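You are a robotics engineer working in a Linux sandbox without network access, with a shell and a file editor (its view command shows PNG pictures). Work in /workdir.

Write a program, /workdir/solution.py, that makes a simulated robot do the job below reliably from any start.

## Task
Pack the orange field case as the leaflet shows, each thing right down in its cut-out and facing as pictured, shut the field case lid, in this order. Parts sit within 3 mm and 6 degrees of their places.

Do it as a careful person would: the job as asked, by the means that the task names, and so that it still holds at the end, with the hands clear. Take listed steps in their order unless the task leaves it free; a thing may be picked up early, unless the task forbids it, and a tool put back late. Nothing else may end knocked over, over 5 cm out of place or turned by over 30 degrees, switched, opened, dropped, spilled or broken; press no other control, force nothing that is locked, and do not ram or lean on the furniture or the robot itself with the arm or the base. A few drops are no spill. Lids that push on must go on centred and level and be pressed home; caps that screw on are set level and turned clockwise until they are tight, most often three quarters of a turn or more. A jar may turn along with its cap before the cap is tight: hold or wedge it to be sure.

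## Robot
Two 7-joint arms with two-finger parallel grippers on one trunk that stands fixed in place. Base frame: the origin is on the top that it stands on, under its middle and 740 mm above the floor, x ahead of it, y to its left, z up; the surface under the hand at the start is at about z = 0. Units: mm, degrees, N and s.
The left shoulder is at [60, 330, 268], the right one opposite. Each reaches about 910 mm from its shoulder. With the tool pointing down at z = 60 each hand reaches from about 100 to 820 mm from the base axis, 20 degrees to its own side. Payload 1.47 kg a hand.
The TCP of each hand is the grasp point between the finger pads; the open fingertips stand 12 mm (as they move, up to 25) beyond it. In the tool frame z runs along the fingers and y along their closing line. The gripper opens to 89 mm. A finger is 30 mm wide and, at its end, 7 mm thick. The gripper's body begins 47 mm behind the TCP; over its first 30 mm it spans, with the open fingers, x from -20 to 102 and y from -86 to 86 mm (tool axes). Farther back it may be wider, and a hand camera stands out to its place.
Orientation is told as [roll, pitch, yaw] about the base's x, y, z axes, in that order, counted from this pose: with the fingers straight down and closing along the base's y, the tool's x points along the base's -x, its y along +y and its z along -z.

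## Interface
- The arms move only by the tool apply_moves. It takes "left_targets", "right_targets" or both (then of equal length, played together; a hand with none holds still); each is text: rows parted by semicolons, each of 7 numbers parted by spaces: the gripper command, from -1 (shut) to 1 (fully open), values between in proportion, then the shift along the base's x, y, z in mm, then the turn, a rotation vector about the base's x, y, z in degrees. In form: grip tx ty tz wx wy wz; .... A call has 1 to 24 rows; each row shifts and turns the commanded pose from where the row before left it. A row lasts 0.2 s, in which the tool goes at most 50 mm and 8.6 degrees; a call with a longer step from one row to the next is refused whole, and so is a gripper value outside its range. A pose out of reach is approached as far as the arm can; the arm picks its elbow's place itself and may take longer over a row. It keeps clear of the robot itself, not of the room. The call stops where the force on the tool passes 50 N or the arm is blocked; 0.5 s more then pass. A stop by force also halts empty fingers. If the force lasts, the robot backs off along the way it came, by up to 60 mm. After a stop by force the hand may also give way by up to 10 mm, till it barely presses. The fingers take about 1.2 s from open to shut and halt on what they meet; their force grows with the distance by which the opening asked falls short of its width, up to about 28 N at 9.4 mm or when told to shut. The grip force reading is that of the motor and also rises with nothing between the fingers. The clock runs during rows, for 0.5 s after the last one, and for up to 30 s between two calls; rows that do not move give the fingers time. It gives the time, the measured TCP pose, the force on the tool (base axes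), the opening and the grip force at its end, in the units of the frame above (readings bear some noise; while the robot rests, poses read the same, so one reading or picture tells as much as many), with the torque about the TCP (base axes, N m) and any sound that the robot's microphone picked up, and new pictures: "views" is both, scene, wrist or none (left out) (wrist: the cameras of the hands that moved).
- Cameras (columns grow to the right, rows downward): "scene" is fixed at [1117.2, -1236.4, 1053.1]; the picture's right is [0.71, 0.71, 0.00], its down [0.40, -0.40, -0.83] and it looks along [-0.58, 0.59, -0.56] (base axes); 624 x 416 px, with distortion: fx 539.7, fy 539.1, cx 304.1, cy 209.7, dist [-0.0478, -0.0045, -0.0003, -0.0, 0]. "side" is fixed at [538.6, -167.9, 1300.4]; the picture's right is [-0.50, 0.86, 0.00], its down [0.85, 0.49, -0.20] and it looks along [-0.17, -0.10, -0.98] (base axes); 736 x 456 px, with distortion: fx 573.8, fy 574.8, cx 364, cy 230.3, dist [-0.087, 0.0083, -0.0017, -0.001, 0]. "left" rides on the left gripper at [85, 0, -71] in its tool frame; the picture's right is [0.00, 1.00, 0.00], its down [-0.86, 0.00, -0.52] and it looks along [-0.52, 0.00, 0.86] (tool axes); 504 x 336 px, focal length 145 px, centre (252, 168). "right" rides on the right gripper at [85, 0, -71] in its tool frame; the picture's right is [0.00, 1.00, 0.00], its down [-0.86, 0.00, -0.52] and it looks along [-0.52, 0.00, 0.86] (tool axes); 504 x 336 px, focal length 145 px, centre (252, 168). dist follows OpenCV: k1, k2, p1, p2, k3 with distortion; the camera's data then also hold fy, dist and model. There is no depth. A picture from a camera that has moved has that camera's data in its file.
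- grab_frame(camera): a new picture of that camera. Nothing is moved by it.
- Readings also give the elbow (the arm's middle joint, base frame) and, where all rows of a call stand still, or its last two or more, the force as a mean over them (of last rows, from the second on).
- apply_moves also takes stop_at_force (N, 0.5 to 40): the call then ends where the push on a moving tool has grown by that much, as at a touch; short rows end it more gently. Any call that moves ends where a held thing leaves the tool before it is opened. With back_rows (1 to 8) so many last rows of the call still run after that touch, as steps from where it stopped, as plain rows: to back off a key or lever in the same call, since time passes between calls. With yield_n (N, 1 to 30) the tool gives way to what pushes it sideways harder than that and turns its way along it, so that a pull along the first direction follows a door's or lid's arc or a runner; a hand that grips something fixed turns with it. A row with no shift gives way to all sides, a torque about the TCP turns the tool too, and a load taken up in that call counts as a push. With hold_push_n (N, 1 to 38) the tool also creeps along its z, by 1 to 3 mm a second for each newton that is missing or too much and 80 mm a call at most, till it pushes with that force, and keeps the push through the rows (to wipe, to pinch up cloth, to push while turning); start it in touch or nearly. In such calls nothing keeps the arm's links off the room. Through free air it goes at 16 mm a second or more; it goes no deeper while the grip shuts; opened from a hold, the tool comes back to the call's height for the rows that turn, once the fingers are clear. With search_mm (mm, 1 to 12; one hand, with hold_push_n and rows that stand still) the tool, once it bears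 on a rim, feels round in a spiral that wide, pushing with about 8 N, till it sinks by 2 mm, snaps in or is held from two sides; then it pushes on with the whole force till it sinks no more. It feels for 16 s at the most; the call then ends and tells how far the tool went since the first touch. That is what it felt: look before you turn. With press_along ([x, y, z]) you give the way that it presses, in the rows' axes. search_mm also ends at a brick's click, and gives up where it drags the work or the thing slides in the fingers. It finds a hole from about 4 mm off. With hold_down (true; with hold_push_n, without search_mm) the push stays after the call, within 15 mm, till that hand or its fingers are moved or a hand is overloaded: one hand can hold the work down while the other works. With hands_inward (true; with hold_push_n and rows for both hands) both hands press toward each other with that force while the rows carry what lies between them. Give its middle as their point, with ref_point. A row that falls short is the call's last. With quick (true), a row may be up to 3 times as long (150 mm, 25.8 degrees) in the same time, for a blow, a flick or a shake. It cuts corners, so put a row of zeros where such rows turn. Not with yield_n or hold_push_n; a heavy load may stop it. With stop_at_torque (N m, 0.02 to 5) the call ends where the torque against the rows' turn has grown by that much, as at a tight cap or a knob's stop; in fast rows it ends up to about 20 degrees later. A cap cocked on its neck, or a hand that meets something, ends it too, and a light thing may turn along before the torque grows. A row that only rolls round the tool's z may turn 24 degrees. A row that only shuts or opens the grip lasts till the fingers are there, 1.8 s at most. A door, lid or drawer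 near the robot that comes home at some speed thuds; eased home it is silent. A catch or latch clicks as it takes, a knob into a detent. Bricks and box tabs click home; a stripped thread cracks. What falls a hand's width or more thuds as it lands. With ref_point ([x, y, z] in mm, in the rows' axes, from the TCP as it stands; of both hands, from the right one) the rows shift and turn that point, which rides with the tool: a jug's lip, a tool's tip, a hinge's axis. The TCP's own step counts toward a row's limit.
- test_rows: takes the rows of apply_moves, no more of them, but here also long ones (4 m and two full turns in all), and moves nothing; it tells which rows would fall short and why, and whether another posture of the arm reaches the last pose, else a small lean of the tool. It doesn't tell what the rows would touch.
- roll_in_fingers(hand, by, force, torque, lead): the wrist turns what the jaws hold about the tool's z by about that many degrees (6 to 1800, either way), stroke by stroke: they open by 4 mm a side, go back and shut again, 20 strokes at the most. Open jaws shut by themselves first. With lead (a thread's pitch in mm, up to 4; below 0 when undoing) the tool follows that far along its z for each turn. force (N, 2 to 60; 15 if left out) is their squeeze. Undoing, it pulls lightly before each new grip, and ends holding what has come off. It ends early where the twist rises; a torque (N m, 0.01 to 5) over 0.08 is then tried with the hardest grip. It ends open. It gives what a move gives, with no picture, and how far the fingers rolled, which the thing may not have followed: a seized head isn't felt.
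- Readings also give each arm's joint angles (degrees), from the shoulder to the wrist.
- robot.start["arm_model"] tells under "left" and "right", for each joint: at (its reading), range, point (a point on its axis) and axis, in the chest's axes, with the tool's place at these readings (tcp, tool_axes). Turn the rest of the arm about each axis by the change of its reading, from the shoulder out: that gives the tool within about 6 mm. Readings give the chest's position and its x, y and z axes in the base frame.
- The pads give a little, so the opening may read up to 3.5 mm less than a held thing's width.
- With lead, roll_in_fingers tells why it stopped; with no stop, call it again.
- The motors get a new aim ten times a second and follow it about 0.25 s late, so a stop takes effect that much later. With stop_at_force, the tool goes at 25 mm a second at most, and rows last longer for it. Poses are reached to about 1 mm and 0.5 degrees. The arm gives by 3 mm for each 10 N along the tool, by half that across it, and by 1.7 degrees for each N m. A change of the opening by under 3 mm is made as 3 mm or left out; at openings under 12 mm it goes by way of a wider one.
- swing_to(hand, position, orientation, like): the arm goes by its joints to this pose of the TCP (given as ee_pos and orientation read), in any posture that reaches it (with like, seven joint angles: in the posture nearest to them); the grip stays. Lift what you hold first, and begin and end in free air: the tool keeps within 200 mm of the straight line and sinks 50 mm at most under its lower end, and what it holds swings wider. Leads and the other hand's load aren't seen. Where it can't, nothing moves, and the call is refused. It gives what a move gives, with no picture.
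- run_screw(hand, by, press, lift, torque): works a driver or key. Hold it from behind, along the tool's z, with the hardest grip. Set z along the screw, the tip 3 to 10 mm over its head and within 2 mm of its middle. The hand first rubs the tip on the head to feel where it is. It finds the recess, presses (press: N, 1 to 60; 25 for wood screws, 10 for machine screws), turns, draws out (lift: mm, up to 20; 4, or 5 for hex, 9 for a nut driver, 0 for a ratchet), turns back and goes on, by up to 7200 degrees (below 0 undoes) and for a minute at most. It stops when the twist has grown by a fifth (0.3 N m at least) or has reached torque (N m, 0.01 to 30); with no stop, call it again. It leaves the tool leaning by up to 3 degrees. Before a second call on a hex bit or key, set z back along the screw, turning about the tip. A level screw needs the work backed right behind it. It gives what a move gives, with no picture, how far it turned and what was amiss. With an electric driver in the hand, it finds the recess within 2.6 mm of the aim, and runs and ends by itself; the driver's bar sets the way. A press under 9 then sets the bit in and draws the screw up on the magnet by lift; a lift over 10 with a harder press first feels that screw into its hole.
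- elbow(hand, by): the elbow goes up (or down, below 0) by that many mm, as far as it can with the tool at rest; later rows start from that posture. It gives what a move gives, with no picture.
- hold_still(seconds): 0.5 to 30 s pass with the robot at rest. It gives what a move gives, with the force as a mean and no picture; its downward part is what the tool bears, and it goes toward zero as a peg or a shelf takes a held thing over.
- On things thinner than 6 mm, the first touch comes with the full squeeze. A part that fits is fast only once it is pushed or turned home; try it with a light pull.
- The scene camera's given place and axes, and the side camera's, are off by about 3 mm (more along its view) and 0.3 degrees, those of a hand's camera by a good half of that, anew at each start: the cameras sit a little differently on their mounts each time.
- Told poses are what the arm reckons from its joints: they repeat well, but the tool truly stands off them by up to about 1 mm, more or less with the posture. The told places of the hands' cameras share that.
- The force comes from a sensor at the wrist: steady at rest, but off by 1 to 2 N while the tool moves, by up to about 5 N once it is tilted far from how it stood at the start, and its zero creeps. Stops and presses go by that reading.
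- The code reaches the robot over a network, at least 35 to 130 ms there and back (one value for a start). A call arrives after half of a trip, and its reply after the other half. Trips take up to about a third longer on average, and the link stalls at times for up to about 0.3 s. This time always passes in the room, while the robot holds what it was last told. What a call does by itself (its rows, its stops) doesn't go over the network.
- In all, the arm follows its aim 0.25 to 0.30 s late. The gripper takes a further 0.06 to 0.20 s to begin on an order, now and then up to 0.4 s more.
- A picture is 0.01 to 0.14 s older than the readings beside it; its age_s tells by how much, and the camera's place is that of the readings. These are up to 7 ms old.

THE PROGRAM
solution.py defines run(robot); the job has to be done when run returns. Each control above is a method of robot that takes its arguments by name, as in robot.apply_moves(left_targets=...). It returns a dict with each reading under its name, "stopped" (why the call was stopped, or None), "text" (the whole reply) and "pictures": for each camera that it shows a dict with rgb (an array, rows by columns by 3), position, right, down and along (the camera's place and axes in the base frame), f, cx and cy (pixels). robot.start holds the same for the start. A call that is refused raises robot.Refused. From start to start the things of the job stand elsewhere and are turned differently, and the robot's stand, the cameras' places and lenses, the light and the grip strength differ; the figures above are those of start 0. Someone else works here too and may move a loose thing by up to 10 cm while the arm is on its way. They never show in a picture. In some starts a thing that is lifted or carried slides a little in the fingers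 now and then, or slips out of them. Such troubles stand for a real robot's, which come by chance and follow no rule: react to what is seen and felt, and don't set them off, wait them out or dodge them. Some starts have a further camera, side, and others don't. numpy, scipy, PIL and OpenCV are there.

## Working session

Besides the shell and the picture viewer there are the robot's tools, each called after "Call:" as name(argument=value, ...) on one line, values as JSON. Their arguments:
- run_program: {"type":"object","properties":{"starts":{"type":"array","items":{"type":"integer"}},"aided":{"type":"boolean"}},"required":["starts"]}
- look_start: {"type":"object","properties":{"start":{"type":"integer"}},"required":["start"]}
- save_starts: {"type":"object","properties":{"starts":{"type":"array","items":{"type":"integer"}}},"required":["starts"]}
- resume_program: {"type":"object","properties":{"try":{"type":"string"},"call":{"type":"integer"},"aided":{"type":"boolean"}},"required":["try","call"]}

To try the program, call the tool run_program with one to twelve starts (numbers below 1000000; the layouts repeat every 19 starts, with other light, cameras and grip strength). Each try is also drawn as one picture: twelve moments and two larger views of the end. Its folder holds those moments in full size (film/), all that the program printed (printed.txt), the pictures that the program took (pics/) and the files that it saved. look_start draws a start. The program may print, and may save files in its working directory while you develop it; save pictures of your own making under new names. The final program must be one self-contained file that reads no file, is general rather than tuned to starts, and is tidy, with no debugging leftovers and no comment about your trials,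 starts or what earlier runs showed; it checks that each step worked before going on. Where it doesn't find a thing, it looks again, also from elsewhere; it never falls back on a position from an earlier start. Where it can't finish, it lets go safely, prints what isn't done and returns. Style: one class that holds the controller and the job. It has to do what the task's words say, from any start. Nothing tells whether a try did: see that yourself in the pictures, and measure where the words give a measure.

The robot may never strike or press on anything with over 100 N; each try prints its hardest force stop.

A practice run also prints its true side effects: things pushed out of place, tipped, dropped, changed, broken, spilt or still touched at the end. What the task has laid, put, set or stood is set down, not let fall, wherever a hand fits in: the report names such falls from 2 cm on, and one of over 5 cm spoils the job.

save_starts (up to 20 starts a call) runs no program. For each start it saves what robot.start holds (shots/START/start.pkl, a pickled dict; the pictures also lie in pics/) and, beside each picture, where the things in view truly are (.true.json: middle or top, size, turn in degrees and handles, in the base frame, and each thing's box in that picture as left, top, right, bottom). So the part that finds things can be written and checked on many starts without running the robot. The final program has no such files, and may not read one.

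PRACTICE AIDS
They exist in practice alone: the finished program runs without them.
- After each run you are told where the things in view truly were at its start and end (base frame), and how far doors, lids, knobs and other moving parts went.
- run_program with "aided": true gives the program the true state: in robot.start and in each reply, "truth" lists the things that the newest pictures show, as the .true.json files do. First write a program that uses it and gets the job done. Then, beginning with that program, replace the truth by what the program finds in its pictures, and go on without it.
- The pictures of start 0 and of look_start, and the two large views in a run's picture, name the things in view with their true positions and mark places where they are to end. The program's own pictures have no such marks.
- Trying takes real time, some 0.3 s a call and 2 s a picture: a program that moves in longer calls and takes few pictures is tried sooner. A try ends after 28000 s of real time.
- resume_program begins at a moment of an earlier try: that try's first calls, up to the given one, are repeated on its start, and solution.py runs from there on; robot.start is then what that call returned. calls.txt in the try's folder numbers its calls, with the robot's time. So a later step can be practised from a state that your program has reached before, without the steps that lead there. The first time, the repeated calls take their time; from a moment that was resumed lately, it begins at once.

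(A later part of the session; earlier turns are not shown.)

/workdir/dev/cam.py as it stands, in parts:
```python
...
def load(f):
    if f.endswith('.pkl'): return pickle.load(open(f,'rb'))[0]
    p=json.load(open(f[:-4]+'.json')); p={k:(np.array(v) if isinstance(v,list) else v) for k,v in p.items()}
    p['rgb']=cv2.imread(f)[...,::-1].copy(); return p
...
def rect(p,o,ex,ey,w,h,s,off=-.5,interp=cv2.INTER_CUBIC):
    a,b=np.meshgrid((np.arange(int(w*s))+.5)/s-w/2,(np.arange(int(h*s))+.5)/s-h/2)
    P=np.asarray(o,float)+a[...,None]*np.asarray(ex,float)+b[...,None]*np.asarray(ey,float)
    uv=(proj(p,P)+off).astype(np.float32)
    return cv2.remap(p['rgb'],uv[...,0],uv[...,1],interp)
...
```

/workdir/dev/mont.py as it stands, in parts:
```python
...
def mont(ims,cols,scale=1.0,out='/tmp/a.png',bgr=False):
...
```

Call:
run_program(starts=[257,277,297,317,337,357,377,397,417], aided=true)

```text
start 257: the program ran to its end; ended at 133 s after 89 calls; force stops 0; side effects: none; picture: runs/013_start257/film.png
truly, at the start (base frame, mm): folded travel drone middle [325.0, -525.0, 28.0], turned 90.0 degrees; spare flight pack middle [425.0, -605.0, 27.0], turned 90.0 degrees; spare flight pack middle [425.0, -553.0, 27.0], turned 90.0 degrees; spare flight pack middle [425.0, -501.0, 27.0], turned 90.0 degrees; spare flight pack middle [425.0, -449.0, 27.0], turned 90.0 degrees; green propeller box middle [315.0, 15.0, 28.0], turned 90.0 degrees; purple propeller box middle [370.0, 15.0, 28.0], turned 90.0 degrees; white action camera middle [442.0, 128.0, 30.0], turned 60.0 degrees; yellow cell checker middle [435.0, 60.0, 27.0], turned 90.0 degrees; red filter pot middle [286.0, -74.0, 28.0], turned -79.0 degrees; teal filter pot middle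 [581.0, -59.0, 14.0], turned -89.0 degrees; pink filter pot middle [492.0, -5.0, 28.0], turned -62.0 degrees; silver charging hub middle [546.0, -555.0, 27.0], turned 151.0 degrees; field case lid middle [268.0, -250.0, 156.0], turned to 102.0 degrees (shut 0.0, open 102.0); orange field case middle [432.0, -250.0, 31.0], turned 90.0 degrees
truly, at the end (base frame, mm): folded travel drone middle [325.0, -525.0, 28.0], turned 90.0 degrees; spare flight pack middle [425.0, -605.0, 27.0], turned 90.0 degrees; spare flight pack middle [425.0, -553.0, 27.0], turned 90.0 degrees; spare flight pack middle [425.0, -501.0, 27.0], turned 90.0 degrees; spare flight pack middle [425.0, -449.0, 27.0], turned 90.0 degrees; green propeller box middle [315.0, 15.0, 28.0], turned 90.0 degrees; purple propeller box middle [370.0, 15.0, 28.0], turned 90.0 degrees; white action camera middle [442.0, 128.0, 30.0], turned 60.0 degrees; yellow cell checker middle [435.0, 60.0, 27.0], turned 90.0 degrees; red filter pot middle [286.0, -74.0, 28.0], turned -79.0 degrees; teal filter pot middle [581.0, -59.0, 14.0], turned -89.0 degrees; pink filter pot middle [492.0, -5.0, 28.0], turned -62.0 degrees; silver charging hub middle [546.0, -555.0, 27.0], turned 151.0 degrees; field case lid middle [268.0, -250.0, 156.0], turned to 102.0 degrees (shut 0.0, open 102.0); field case leaflet middle [70.0, -651.0, 133.0], turned 75.0 degrees; orange field case middle [432.0, -250.0, 31.0], turned 90.0 degrees
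truly, parts that move: field case lid turns from 0 (shut) to 102 (open) degrees: 102 at the start, 102 to 102 on the way, 102 at the end
no route [216.  -9. 110.] [  0.   0. 180.]

start 277: the program ran to its end; ended at 123 s after 87 calls; force stops 0; side effects: none; picture: runs/013_start277/film.png
truly, at the start (base frame, mm): folded travel drone middle [325.0, -525.0, 28.0], turned 90.0 degrees; spare flight pack middle [425.0, -605.0, 27.0], turned 90.0 degrees; spare flight pack middle [425.0, -553.0, 27.0], turned 90.0 degrees; spare flight pack middle [425.0, -501.0, 27.0], turned 90.0 degrees; spare flight pack middle [425.0, -449.0, 27.0], turned 90.0 degrees; green propeller box middle [315.0, 15.0, 28.0], turned 90.0 degrees; purple propeller box middle [370.0, 15.0, 28.0], turned 90.0 degrees; white action camera middle [441.0, -58.0, 30.0], turned 138.0 degrees; yellow cell checker middle [450.0, 102.0, 27.0], turned -73.0 degrees; red filter pot middle [356.0, 121.0, 28.0], turned 89.0 degrees; teal filter pot middle [601.0, -7.0, 14.0], turned 86.0 degrees; pink filter pot middle [582.0, 51.0, 19.0], turned -63.0 degrees; silver charging hub middle [543.0, -620.0, 27.0], turned -25.0 degrees; field case lid middle [268.0, -250.0, 156.0], turned to 102.0 degrees (shut 0.0, open 102.0); field case leaflet middle [83.0, -624.0, 133.0], turned 76.0 degrees; orange field case middle [432.0, -250.0, 31.0], turned 90.0 degrees
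truly, at the end (base frame, mm): folded travel drone middle [325.0, -525.0, 28.0], turned 90.0 degrees; spare flight pack middle [425.0, -605.0, 27.0], turned 90.0 degrees; spare flight pack middle [425.0, -553.0, 27.0], turned 90.0 degrees; spare flight pack middle [425.0, -501.0, 27.0], turned 90.0 degrees; spare flight pack middle [425.0, -449.0, 27.0], turned 90.0 degrees; green propeller box middle [315.0, 15.0, 28.0], turned 90.0 degrees; purple propeller box middle [370.0, 15.0, 28.0], turned 90.0 degrees; white action camera middle [441.0, -58.0, 30.0], turned 138.0 degrees; yellow cell checker middle [450.0, 102.0, 27.0], turned -73.0 degrees; red filter pot middle [356.0, 121.0, 28.0], turned 89.0 degrees; teal filter pot middle [601.0, -7.0, 14.0], turned 86.0 degrees; pink filter pot middle [582.0, 51.0, 19.0], turned -63.0 degrees; silver charging hub middle [543.0, -620.0, 27.0], turned -25.0 degrees; field case lid middle [268.0, -250.0, 156.0], turned to 102.0 degrees (shut 0.0, open 102.0); orange field case middle [432.0, -250.0, 31.0], turned 90.0 degrees; green kit board middle [420.0, -250.0, 5.0], turned 90.0 degrees
truly, parts that move: field case lid turns from 0 (shut) to 102 (open) degrees: 102 at the start, 102 to 102 on the way, 102 at the end

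start 297: the program ran to its end; ended at 141 s after 101 calls; force stops 0; side effects: field case lid is still touched; picture: runs/013_start297/film.png
truly, at the start (base frame, mm): folded travel drone middle [225.0, -525.0, 28.0], turned 90.0 degrees; spare flight pack middle [309.0, -609.0, 27.0], turned 131.0 degrees; spare flight pack middle [325.0, -553.0, 27.0], turned 90.0 degrees; spare flight pack middle [303.0, -503.0, 27.0], turned 80.0 degrees; spare flight pack middle [421.0, -459.0, 27.0], turned -134.0 degrees; green propeller box middle [215.0, 15.0, 28.0], turned 90.0 degrees; purple propeller box middle [270.0, 15.0, 28.0], turned 90.0 degrees; white action camera middle [347.0, -64.0, 30.0], turned -89.0 degrees; yellow cell checker middle [351.0, 71.0, 27.0], turned -113.0 degrees; red filter pot middle [445.0, 13.0, 28.0], turned 119.0 degrees; teal filter pot middle [431.0, 114.0, 28.0], turned -101.0 degrees; pink filter pot middle [292.0, 136.0, 28.0], turned -4.0 degrees; silver charging hub middle [441.0, -611.0, 27.0], turned 88.0 degrees; field case lid middle [168.0, -250.0, 156.0], turned to 102.0 degrees (shut 0.0, open 102.0); orange field case middle [332.0, -250.0, 31.0], turned 90.0 degrees; green kit board middle [320.0, -250.0, 5.0], turned 90.0 degrees
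truly, at the end (base frame, mm): folded travel drone middle [225.0, -525.0, 28.0], turned 90.0 degrees; spare flight pack middle [309.0, -609.0, 27.0], turned 131.0 degrees; spare flight pack middle [325.0, -553.0, 27.0], turned 90.0 degrees; spare flight pack middle [303.0, -503.0, 27.0], turned 80.0 degrees; spare flight pack middle [421.0, -459.0, 27.0], turned -134.0 degrees; green propeller box middle [215.0, 15.0, 28.0], turned 90.0 degrees; purple propeller box middle [270.0, 15.0, 28.0], turned 90.0 degrees; white action camera middle [347.0, -64.0, 30.0], turned -89.0 degrees; yellow cell checker middle [351.0, 71.0, 27.0], turned -113.0 degrees; red filter pot middle [445.0, 13.0, 28.0], turned 119.0 degrees; teal filter pot middle [431.0, 114.0, 28.0], turned -101.0 degrees; pink filter pot middle [292.0, 136.0, 28.0], turned -4.0 degrees; silver charging hub middle [441.0, -611.0, 27.0], turned 88.0 degrees; field case lid middle [172.0, -250.0, 158.0], turned to 99.8 degrees (shut 0.0, open 102.0); orange field case middle [332.0, -250.0, 31.0], turned 90.0 degrees; field case leaflet middle [33.0, -637.0, 133.0], turned 97.0 degrees
truly, parts that move: field case lid turns from 0 (shut) to 102 (open) degrees: 102 at the start, 92.9 to 102 on the way, 99.8 at the end

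start 317: the program ran to its end; ended at 141 s after 96 calls; force stops 0; side effects: none; picture: runs/013_start317/film.png
truly, at the start (base frame, mm): folded travel drone middle [325.0, -525.0, 28.0], turned 90.0 degrees; spare flight pack middle [434.0, -604.0, 27.0], turned -106.0 degrees; spare flight pack middle [425.0, -553.0, 27.0], turned 90.0 degrees; spare flight pack middle [425.0, -501.0, 27.0], turned 90.0 degrees; spare flight pack middle [403.0, -451.0, 27.0], turned 95.0 degrees; green propeller box middle [312.0, -70.0, 28.0], turned -5.0 degrees; purple propeller box middle [370.0, 15.0, 28.0], turned 90.0 degrees; white action camera middle [346.0, 100.0, 30.0], turned -170.0 degrees; yellow cell checker middle [435.0, 60.0, 27.0], turned 90.0 degrees; red filter pot middle [577.0, 67.0, 19.0], turned 15.0 degrees; teal filter pot middle [535.0, 0.0, 28.0], turned -155.0 degrees; pink filter pot middle [432.0, -16.0, 28.0], turned -117.0 degrees; silver charging hub middle [573.0, -543.0, 25.0], turned -116.0 degrees; field case lid middle [268.0, -250.0, 156.0], turned to 102.0 degrees (shut 0.0, open 102.0); orange field case middle [432.0, -250.0, 31.0], turned 90.0 degrees; green kit board middle [420.0, -250.0, 5.0], turned 90.0 degrees
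truly, at the end (base frame, mm): folded travel drone middle [325.0, -525.0, 28.0], turned 90.0 degrees; spare flight pack middle [434.0, -604.0, 27.0], turned -106.0 degrees; spare flight pack middle [425.0, -553.0, 27.0], turned 90.0 degrees; spare flight pack middle [425.0, -501.0, 27.0], turned 90.0 degrees; spare flight pack middle [403.0, -451.0, 27.0], turned 95.0 degrees; green propeller box middle [312.0, -70.0, 28.0], turned -5.0 degrees; purple propeller box middle [370.0, 15.0, 28.0], turned 90.0 degrees; white action camera middle [346.0, 100.0, 30.0], turned -170.0 degrees; yellow cell checker middle [435.0, 60.0, 27.0], turned 90.0 degrees; red filter pot middle [577.0, 67.0, 19.0], turned 15.0 degrees; teal filter pot middle [535.0, 0.0, 28.0], turned -155.0 degrees; pink filter pot middle [432.0, -16.0, 28.0], turned -117.0 degrees; silver charging hub middle [573.0, -543.0, 25.0], turned -116.0 degrees; field case lid middle [268.0, -250.0, 156.0], turned to 102.0 degrees (shut 0.0, open 102.0); field case leaflet middle [96.0, -620.0, 133.0], turned 102.0 degrees; orange field case middle [432.0, -250.0, 31.0], turned 90.0 degrees
truly, parts that move: field case lid turns from 0 (shut) to 102 (open) degrees: 102 at the start, 102 to 102 on the way, 102 at the end

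start 337: the program ran to its end; ended at 134 s after 94 calls; force stops 0; side effects: field case lid is still touched; picture: runs/013_start337/film.png
truly, at the start (base frame, mm): folded travel drone middle [225.0, -525.0, 28.0], turned 90.0 degrees; spare flight pack middle [325.0, -605.0, 27.0], turned 90.0 degrees; spare flight pack middle [325.0, -553.0, 27.0], turned 90.0 degrees; spare flight pack middle [347.0, -500.0, 27.0], turned -55.0 degrees; spare flight pack middle [325.0, -449.0, 27.0], turned 90.0 degrees; green propeller box middle [215.0, 15.0, 28.0], turned 90.0 degrees; purple propeller box middle [270.0, 15.0, 28.0], turned 90.0 degrees; white action camera middle [335.0, -25.0, 30.0], turned 90.0 degrees; yellow cell checker middle [356.0, 85.0, 27.0], turned -71.0 degrees; red filter pot middle [476.0, -20.0, 19.0], turned -10.0 degrees; teal filter pot middle [385.0, 174.0, 14.0], turned -5.0 degrees; pink filter pot middle [440.0, 71.0, 28.0], turned -8.0 degrees; silver charging hub middle [482.0, -590.0, 18.0], turned 90.0 degrees; field case lid middle [168.0, -250.0, 156.0], turned to 102.0 degrees (shut 0.0, open 102.0); orange field case middle [332.0, -250.0, 31.0], turned 90.0 degrees; green kit board middle [320.0, -250.0, 5.0], turned 90.0 degrees
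truly, at the end (base frame, mm): folded travel drone middle [225.0, -525.0, 28.0], turned 90.0 degrees; spare flight pack middle [325.0, -605.0, 27.0], turned 90.0 degrees; spare flight pack middle [325.0, -553.0, 27.0], turned 90.0 degrees; spare flight pack middle [347.0, -500.0, 27.0], turned -55.0 degrees; spare flight pack middle [325.0, -449.0, 27.0], turned 90.0 degrees; green propeller box middle [215.0, 15.0, 28.0], turned 90.0 degrees; purple propeller box middle [270.0, 15.0, 28.0], turned 90.0 degrees; white action camera middle [335.0, -25.0, 30.0], turned 90.0 degrees; yellow cell checker middle [356.0, 85.0, 27.0], turned -71.0 degrees; red filter pot middle [476.0, -20.0, 19.0], turned -10.0 degrees; teal filter pot middle [385.0, 174.0, 14.0], turned -5.0 degrees; pink filter pot middle [440.0, 71.0, 28.0], turned -8.0 degrees; silver charging hub middle [482.0, -590.0, 18.0], turned 90.0 degrees; field case lid middle [181.0, -250.0, 161.0], turned to 95.1 degrees (shut 0.0, open 102.0); field case leaflet middle [-26.0, -629.0, 133.0], turned 110.0 degrees; orange field case middle [332.0, -250.0, 31.0], turned 90.0 degrees
truly, parts that move: field case lid turns from 0 (shut) to 102 (open) degrees: 102 at the start, 91.6 to 102 on the way, 95.1 at the end

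start 357: the program ran to its end; ended at 128 s after 93 calls; force stops 0; side effects: none; picture: runs/013_start357/film.png
truly, at the start (base frame, mm): folded travel drone middle [325.0, -525.0, 28.0], turned 90.0 degrees; spare flight pack middle [425.0, -605.0, 27.0], turned 90.0 degrees; spare flight pack middle [425.0, -553.0, 27.0], turned 90.0 degrees; spare flight pack middle [425.0, -501.0, 27.0], turned 90.0 degrees; spare flight pack middle [544.0, -461.0, 27.0], turned -5.0 degrees; green propeller box middle [487.0, 154.0, 25.0], turned 145.0 degrees; purple propeller box middle [370.0, 15.0, 28.0], turned 90.0 degrees; white action camera middle [577.0, -44.0, 26.0], turned 129.0 degrees; yellow cell checker middle [447.0, 46.0, 27.0], turned -98.0 degrees; red filter pot middle [376.0, 112.0, 28.0], turned -29.0 degrees; teal filter pot middle [589.0, 13.0, 14.0], turned 89.0 degrees; pink filter pot middle [513.0, 67.0, 28.0], turned 82.0 degrees; silver charging hub middle [532.0, -551.0, 27.0], turned -22.0 degrees; field case lid middle [268.0, -250.0, 156.0], turned to 102.0 degrees (shut 0.0, open 102.0); field case leaflet middle [81.0, -623.0, 133.0], turned 88.0 degrees; orange field case middle [432.0, -250.0, 31.0], turned 90.0 degrees
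truly, at the end (base frame, mm): folded travel drone middle [325.0, -525.0, 28.0], turned 90.0 degrees; spare flight pack middle [425.0, -605.0, 27.0], turned 90.0 degrees; spare flight pack middle [425.0, -553.0, 27.0], turned 90.0 degrees; spare flight pack middle [425.0, -501.0, 27.0], turned 90.0 degrees; spare flight pack middle [544.0, -461.0, 27.0], turned -5.0 degrees; green propeller box middle [487.0, 154.0, 25.0], turned 145.0 degrees; purple propeller box middle [370.0, 15.0, 28.0], turned 90.0 degrees; white action camera middle [577.0, -44.0, 26.0], turned 129.0 degrees; yellow cell checker middle [447.0, 46.0, 27.0], turned -98.0 degrees; red filter pot middle [376.0, 112.0, 28.0], turned -29.0 degrees; teal filter pot middle [589.0, 13.0, 14.0], turned 89.0 degrees; pink filter pot middle [513.0, 67.0, 28.0], turned 82.0 degrees; silver charging hub middle [532.0, -551.0, 27.0], turned -22.0 degrees; field case lid middle [268.0, -250.0, 156.0], turned to 102.0 degrees (shut 0.0, open 102.0); field case leaflet middle [81.0, -623.0, 133.0], turned 88.0 degrees; orange field case middle [432.0, -250.0, 31.0], turned 90.0 degrees
truly, parts that move: field case lid turns from 0 (shut) to 102 (open) degrees: 102 at the start, 102 to 102 on the way, 102 at the end

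start 377: the program ran to its end; ended at 120 s after 94 calls; force stops 0; side effects: none; picture: runs/013_start377/film.png
truly, at the start (base frame, mm): folded travel drone middle [311.0, -626.0, 28.0], turned -176.0 degrees; spare flight pack middle [425.0, -605.0, 27.0], turned 90.0 degrees; spare flight pack middle [425.0, -553.0, 27.0], turned 90.0 degrees; spare flight pack middle [425.0, -501.0, 27.0], turned 90.0 degrees; spare flight pack middle [527.0, -452.0, 27.0], turned 155.0 degrees; green propeller box middle [315.0, 15.0, 28.0], turned 90.0 degrees; purple propeller box middle [370.0, 15.0, 28.0], turned 90.0 degrees; white action camera middle [589.0, -52.0, 14.0], turned -93.0 degrees; yellow cell checker middle [435.0, 107.0, 27.0], turned 153.0 degrees; red filter pot middle [582.0, -176.0, 19.0], turned 164.0 degrees; teal filter pot middle [556.0, 121.0, 28.0], turned -175.0 degrees; pink filter pot middle [482.0, 25.0, 28.0], turned 82.0 degrees; silver charging hub middle [577.0, -579.0, 24.0], turned 57.0 degrees; field case lid middle [268.0, -250.0, 156.0], turned to 102.0 degrees (shut 0.0, open 102.0); orange field case middle [432.0, -250.0, 31.0], turned 90.0 degrees; green kit board middle [420.0, -250.0, 5.0], turned 90.0 degrees
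truly, at the end (base frame, mm): folded travel drone middle [311.0, -626.0, 28.0], turned -176.0 degrees; spare flight pack middle [425.0, -605.0, 27.0], turned 90.0 degrees; spare flight pack middle [425.0, -553.0, 27.0], turned 90.0 degrees; spare flight pack middle [425.0, -501.0, 27.0], turned 90.0 degrees; spare flight pack middle [527.0, -452.0, 27.0], turned 155.0 degrees; green propeller box middle [315.0, 15.0, 28.0], turned 90.0 degrees; purple propeller box middle [370.0, 15.0, 28.0], turned 90.0 degrees; white action camera middle [589.0, -52.0, 14.0], turned -93.0 degrees; yellow cell checker middle [435.0, 107.0, 27.0], turned 153.0 degrees; red filter pot middle [582.0, -176.0, 19.0], turned 164.0 degrees; teal filter pot middle [556.0, 121.0, 28.0], turned -175.0 degrees; pink filter pot middle [482.0, 25.0, 28.0], turned 82.0 degrees; silver charging hub middle [577.0, -579.0, 24.0], turned 57.0 degrees; field case lid middle [268.0, -250.0, 156.0], turned to 102.0 degrees (shut 0.0, open 102.0); field case leaflet middle [131.0, -638.0, 133.0], turned 90.0 degrees; orange field case middle [432.0, -250.0, 31.0], turned 90.0 degrees
truly, parts that move: field case lid turns from 0 (shut) to 102 (open) degrees: 102 at the start, 102 to 102 on the way, 102 at the end

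start 397: the program ran to its end; ended at 134 s after 96 calls; force stops 0; side effects: none; picture: runs/013_start397/film.png
truly, at the start (base frame, mm): folded travel drone middle [275.0, -525.0, 28.0], turned 90.0 degrees; spare flight pack middle [409.0, -607.0, 27.0], turned 111.0 degrees; spare flight pack middle [375.0, -553.0, 27.0], turned 90.0 degrees; spare flight pack middle [375.0, -501.0, 27.0], turned 90.0 degrees; spare flight pack middle [505.0, -442.0, 27.0], turned 112.0 degrees; green propeller box middle [274.0, -33.0, 28.0], turned -91.0 degrees; purple propeller box middle [320.0, 15.0, 28.0], turned 90.0 degrees; white action camera middle [542.0, 8.0, 14.0], turned 109.0 degrees; yellow cell checker middle [394.0, 4.0, 27.0], turned -160.0 degrees; red filter pot middle [411.0, 135.0, 28.0], turned -144.0 degrees; teal filter pot middle [349.0, 125.0, 28.0], turned -149.0 degrees; pink filter pot middle [533.0, 114.0, 14.0], turned 88.0 degrees; silver charging hub middle [531.0, -245.0, 18.0], turned -88.0 degrees; field case lid middle [218.0, -250.0, 156.0], turned to 102.0 degrees (shut 0.0, open 102.0); orange field case middle [382.0, -250.0, 31.0], turned 90.0 degrees; green kit board middle [370.0, -250.0, 5.0], turned 90.0 degrees
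truly, at the end (base frame, mm): folded travel drone middle [275.0, -525.0, 28.0], turned 90.0 degrees; spare flight pack middle [409.0, -607.0, 27.0], turned 111.0 degrees; spare flight pack middle [375.0, -553.0, 27.0], turned 90.0 degrees; spare flight pack middle [375.0, -501.0, 27.0], turned 90.0 degrees; spare flight pack middle [505.0, -442.0, 27.0], turned 112.0 degrees; green propeller box middle [274.0, -33.0, 28.0], turned -91.0 degrees; purple propeller box middle [320.0, 15.0, 28.0], turned 90.0 degrees; white action camera middle [542.0, 8.0, 14.0], turned 109.0 degrees; yellow cell checker middle [394.0, 4.0, 27.0], turned -160.0 degrees; red filter pot middle [411.0, 135.0, 28.0], turned -144.0 degrees; teal filter pot middle [349.0, 125.0, 28.0], turned -149.0 degrees; pink filter pot middle [533.0, 114.0, 14.0], turned 88.0 degrees; silver charging hub middle [531.0, -245.0, 18.0], turned -88.0 degrees; field case lid middle [218.0, -250.0, 156.0], turned to 102.0 degrees (shut 0.0, open 102.0); field case leaflet middle [80.0, -642.0, 133.0], turned 99.0 degrees; orange field case middle [382.0, -250.0, 31.0], turned 90.0 degrees
truly, parts that move: field case lid turns from 0 (shut) to 102 (open) degrees: 102 at the start, 102 to 102 on the way, 102 at the end

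start 417: the program ran to its end; ended at 126 s after 88 calls; force stops 0; side effects: none; picture: runs/013_start417/film.png
truly, at the start (base frame, mm): folded travel drone middle [325.0, -525.0, 28.0], turned 90.0 degrees; spare flight pack middle [425.0, -605.0, 27.0], turned 90.0 degrees; spare flight pack middle [425.0, -553.0, 27.0], turned 90.0 degrees; spare flight pack middle [425.0, -501.0, 27.0], turned 90.0 degrees; spare flight pack middle [425.0, -449.0, 27.0], turned 90.0 degrees; green propeller box middle [315.0, 15.0, 28.0], turned 90.0 degrees; purple propeller box middle [373.0, 99.0, 28.0], turned -74.0 degrees; white action camera middle [399.0, -57.0, 30.0], turned 68.0 degrees; yellow cell checker middle [435.0, 60.0, 27.0], turned 90.0 degrees; red filter pot middle [540.0, 171.0, 14.0], turned -176.0 degrees; teal filter pot middle [438.0, 136.0, 28.0], turned 116.0 degrees; pink filter pot middle [525.0, 26.0, 28.0], turned -84.0 degrees; silver charging hub middle [526.0, -449.0, 27.0], turned 35.0 degrees; field case lid middle [268.0, -250.0, 156.0], turned to 102.0 degrees (shut 0.0, open 102.0); orange field case middle [432.0, -250.0, 31.0], turned 90.0 degrees; green kit board middle [420.0, -250.0, 5.0], turned 90.0 degrees
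truly, at the end (base frame, mm): folded travel drone middle [325.0, -525.0, 28.0], turned 90.0 degrees; spare flight pack middle [425.0, -605.0, 27.0], turned 90.0 degrees; spare flight pack middle [425.0, -553.0, 27.0], turned 90.0 degrees; spare flight pack middle [425.0, -501.0, 27.0], turned 90.0 degrees; spare flight pack middle [425.0, -449.0, 27.0], turned 90.0 degrees; green propeller box middle [315.0, 15.0, 28.0], turned 90.0 degrees; purple propeller box middle [373.0, 99.0, 28.0], turned -74.0 degrees; white action camera middle [399.0, -57.0, 30.0], turned 68.0 degrees; yellow cell checker middle [435.0, 60.0, 27.0], turned 90.0 degrees; red filter pot middle [540.0, 171.0, 14.0], turned -176.0 degrees; teal filter pot middle [438.0, 136.0, 28.0], turned 116.0 degrees; pink filter pot middle [525.0, 26.0, 28.0], turned -84.0 degrees; silver charging hub middle [526.0, -449.0, 27.0], turned 35.0 degrees; field case lid middle [268.0, -250.0, 156.0], turned to 102.0 degrees (shut 0.0, open 102.0); field case leaflet middle [56.0, -623.0, 133.0], turned 87.0 degrees; orange field case middle [432.0, -250.0, 31.0], turned 90.0 degrees
truly, parts that move: field case lid turns from 0 (shut) to 102 (open) degrees: 102 at the start, 102 to 102 on the way, 102 at the end
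```

```bash
cd /workdir; du -sh runs; df -h . | tail -1
```

```text
885M	runs
/dev/vda        252G  2.3G   79G   3% /
```

```bash
cd /workdir/dev; cat > data.py <<'E'
import pickle,glob,numpy as np,cv2
np.set_printoptions(suppress=True,linewidth=170,precision=2)
RUNS=sorted(glob.glob('/workdir/runs/01[123]_start*'),key=lambda d:int(d.split('start')[1])%19)
def views(k): return [pickle.load(open(f,'rb')) for f in sorted(glob.glob(RUNS[k]+'/v*.pkl'))]
E
cat > t4.py <<'E'
import sys
from data import *; from cam import *; from mont import *
names=sys.argv[1].split(','); ks=eval(sys.argv[2]); S=int(sys.argv[3]); out=[]
for k in ks:
    V=views(k)
    for nm in names:
        n=0
        for p in V:
            if p['tag'].startswith('close') and nm in p['tag'] and n<3:
                T=[t for t in p['truth'] if nm in t['name'] and 'size' in t]
                if not T: continue
                t=min(T,key=lambda t:np.linalg.norm(np.array(t['centre'])-p['position']))
                d=np.array(t['centre'])-p['position']; d/=np.linalg.norm(d); ex=np.cross(d,-np.array(p['down'])); ex/=np.linalg.norm(ex); ey=np.cross(d,ex)
                im=rect(p,t['centre'],ex,ey,S,S,250/S); out.append(255*(im/255.)**.8); n+=1
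mont(out,6)
E
python t4.py "drone,pack,hub,green prop" "[0,1,2]" 130
```

```text
(no output)
```

View /tmp/a.png

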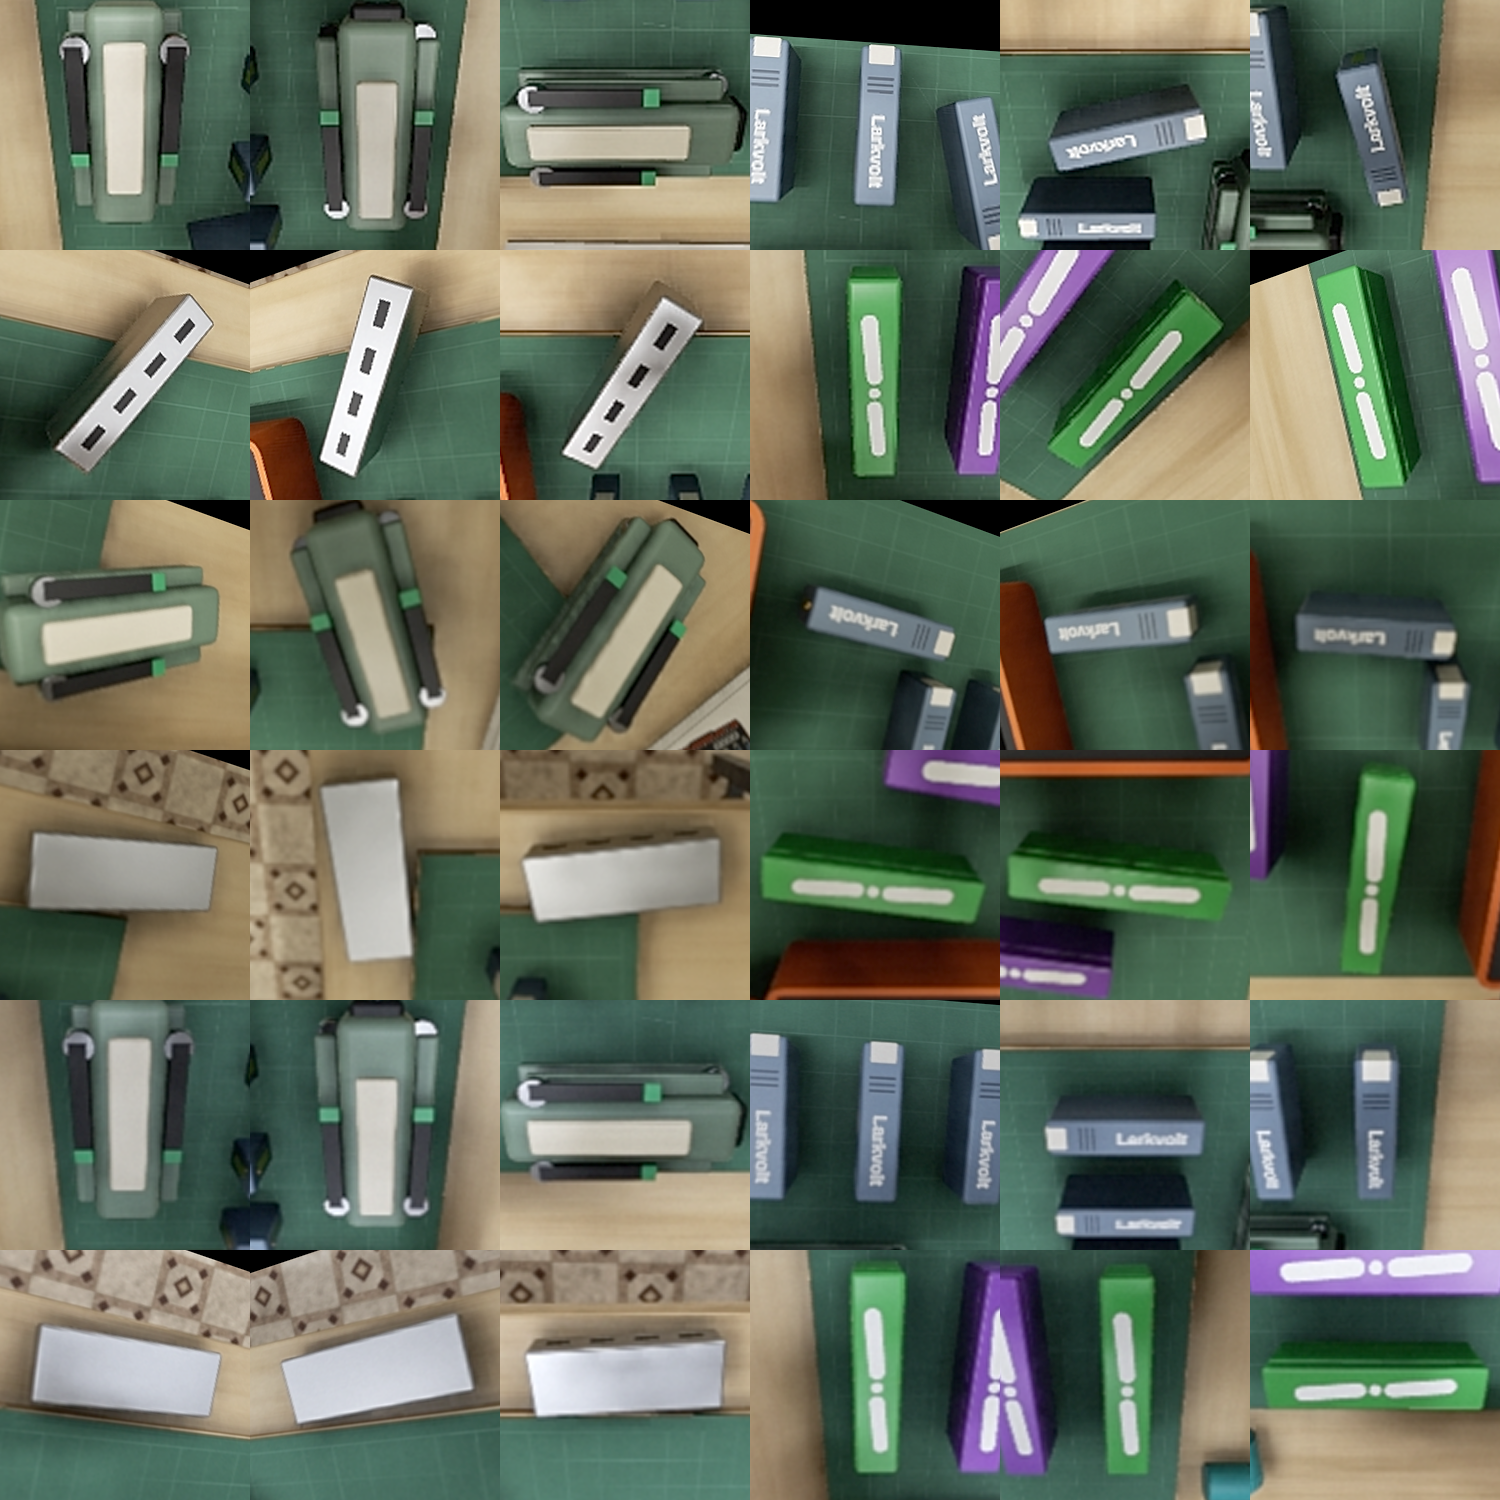

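```bash
cd /workdir/dev; python t4.py "camera,checker,red,teal" "[1,5,16]" 75
```

```text
(no output)
```

View /tmp/a.png

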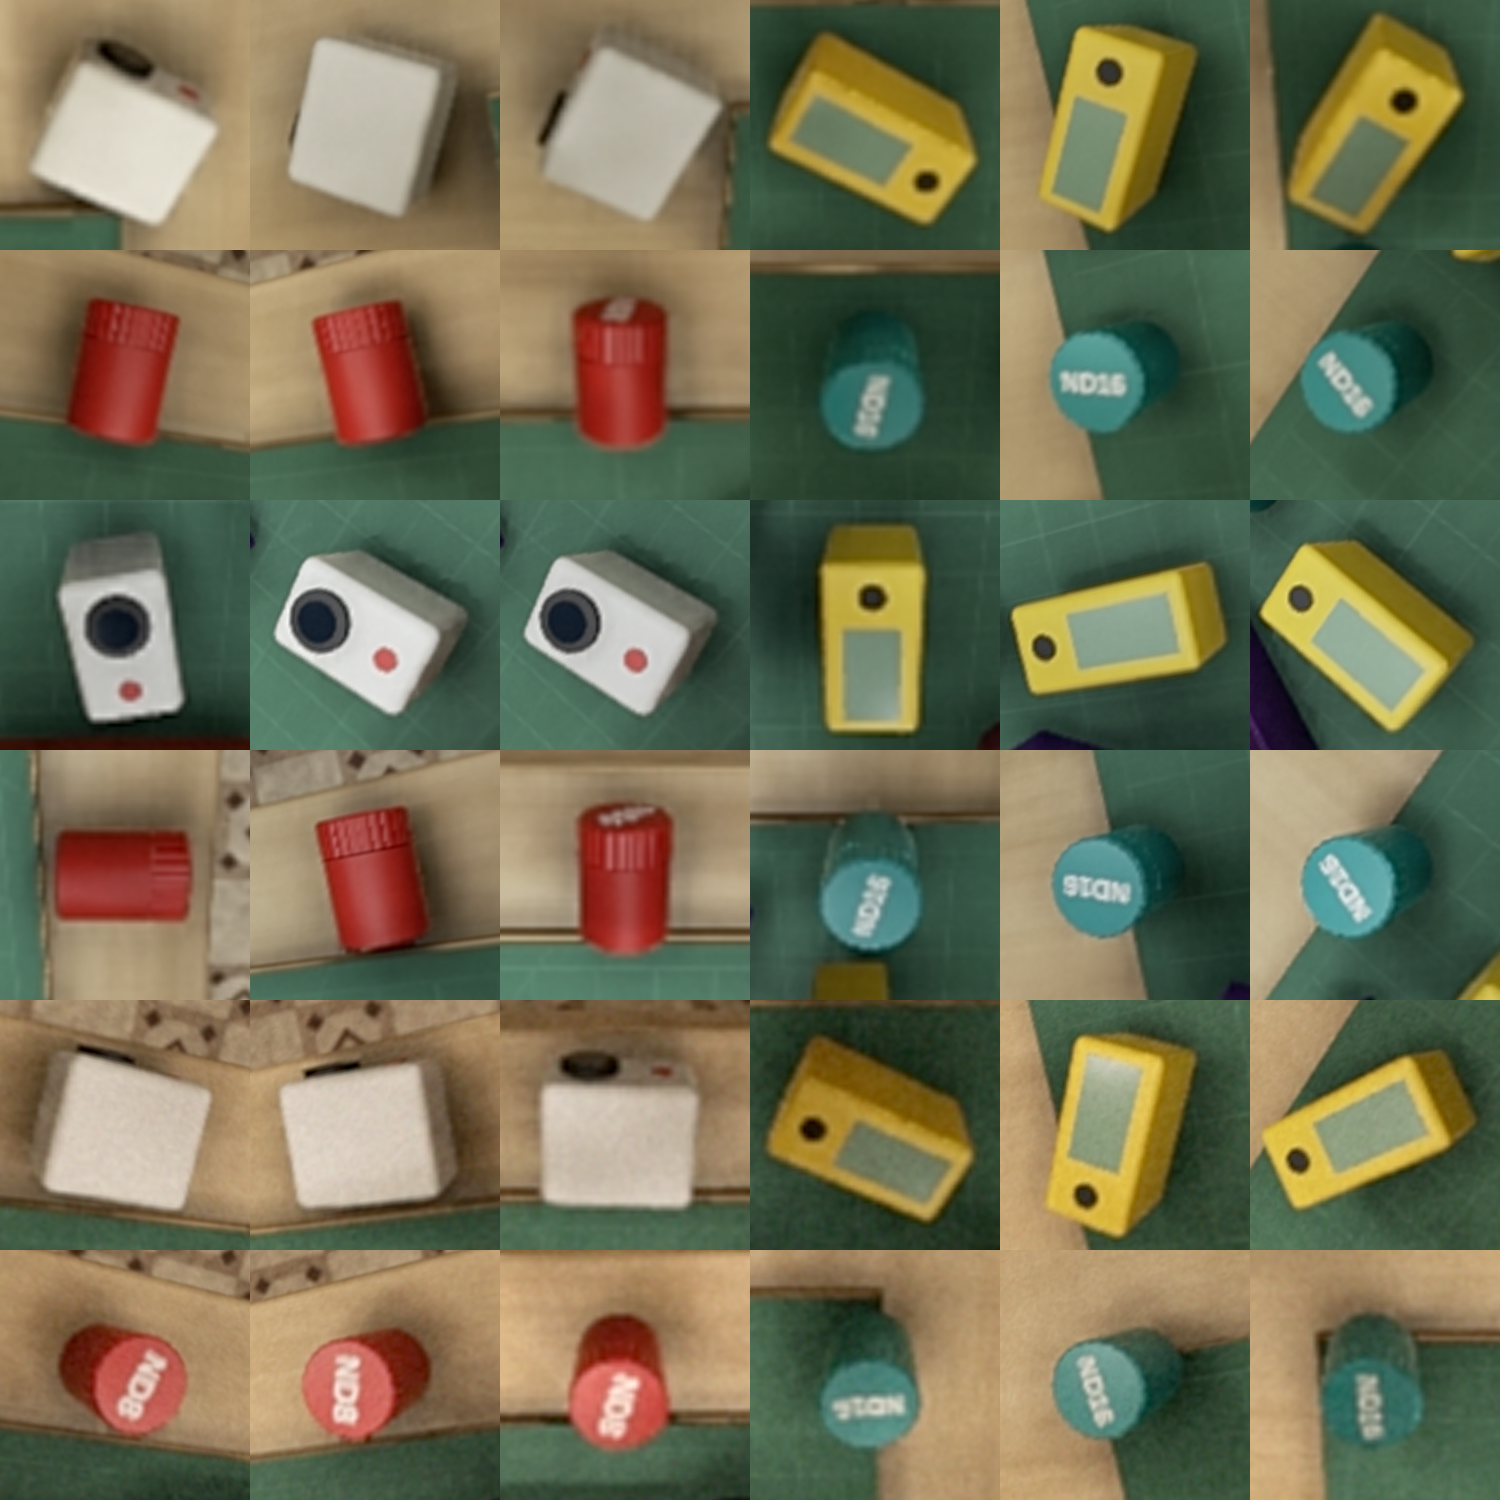

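```bash
cd /workdir/dev; ls ../runs/003_start3/*.pkl ../runs/004_start3/*.pkl | xargs -n1 basename | tr '\n' ' '; python - <<'E'
import glob
from cam import *; from mont import *
F=[f for f in sorted(glob.glob('../runs/00[34]_start3/*.pkl')) if 'right' in f]
mont([load(f)['rgb'] for f in F][:24],6,.5)
print(F[:24])
E
```

```text
p001_right.pkl p002_right.pkl p003_right.pkl p004_right.pkl p005_right.pkl p006_right.pkl p007_right.pkl p008_scene.pkl p009_side.pkl p010_right.pkl p011_right.pkl p001_right_140_0.pkl p002_right_140_-135.pkl p003_right_230_-135.pkl p004_right_230_0.pkl p005_right_230_100.pkl p006_right_140_100.pkl p007_right_120_100.pkl p008_right_120_0.pkl p009_right_120_-135.pkl p010_right_290_0.pkl p011_right_290_100.pkl p012_right.pkl p013_right.pkl p014_right.pkl p015_right.pkl p016_right.pkl p017_right.pkl p018_right.pkl ['../runs/003_start3/p001_right.pkl', '../runs/003_start3/p002_right.pkl', '../runs/003_start3/p003_right.pkl', '../runs/003_start3/p004_right.pkl', '../runs/003_start3/p005_right.pkl', '../runs/003_start3/p006_right.pkl', '../runs/003_start3/p007_right.pkl', '../runs/003_start3/p010_right.pkl', '../runs/003_start3/p011_right.pkl', '../runs/004_start3/p001_right_140_0.pkl', '../runs/004_start3/p002_right_140_-135.pkl', '../runs/004_start3/p003_right_230_-135.pkl', '../runs/004_start3/p004_right_230_0.pkl', '../runs/004_start3/p005_right_230_100.pkl', '../runs/004_start3/p006_right_140_100.pkl', '../runs/004_start3/p007_right_120_100.pkl', '../runs/004_start3/p008_right_120_0.pkl', '../runs/004_start3/p009_right_120_-135.pkl', '../runs/004_start3/p010_right_290_0.pkl', '../runs/004_start3/p011_right_290_100.pkl', '../runs/004_start3/p012_right.pkl', '../runs/004_start3/p013_right.pkl', '../runs/004_start3/p014_right.pkl', '../runs/004_start3/p015_right.pkl']
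```

View /tmp/a.png

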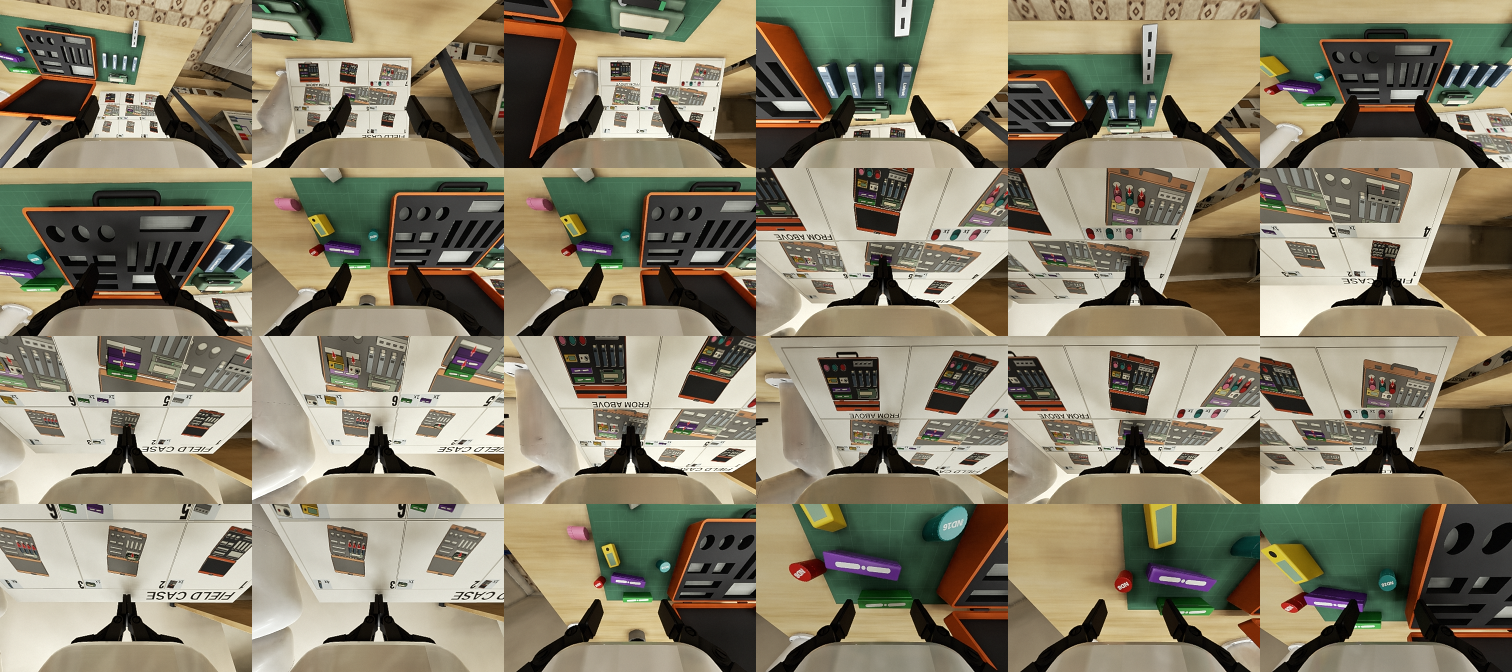

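```bash
cd /workdir/dev; python - <<'E'
from cam import *; from mont import *
D='../runs/004_start3/'
a=load(D+'p006_right_140_100.pkl')['rgb'][0:135,185:335]; b=load(D+'p002_right_140_-135.pkl')['rgb'][5:140,185:335]
mont([255*(i[::-1,::-1]/255.)**.75 for i in (a,b)],2,5)
E
```

```text
(no output)
```

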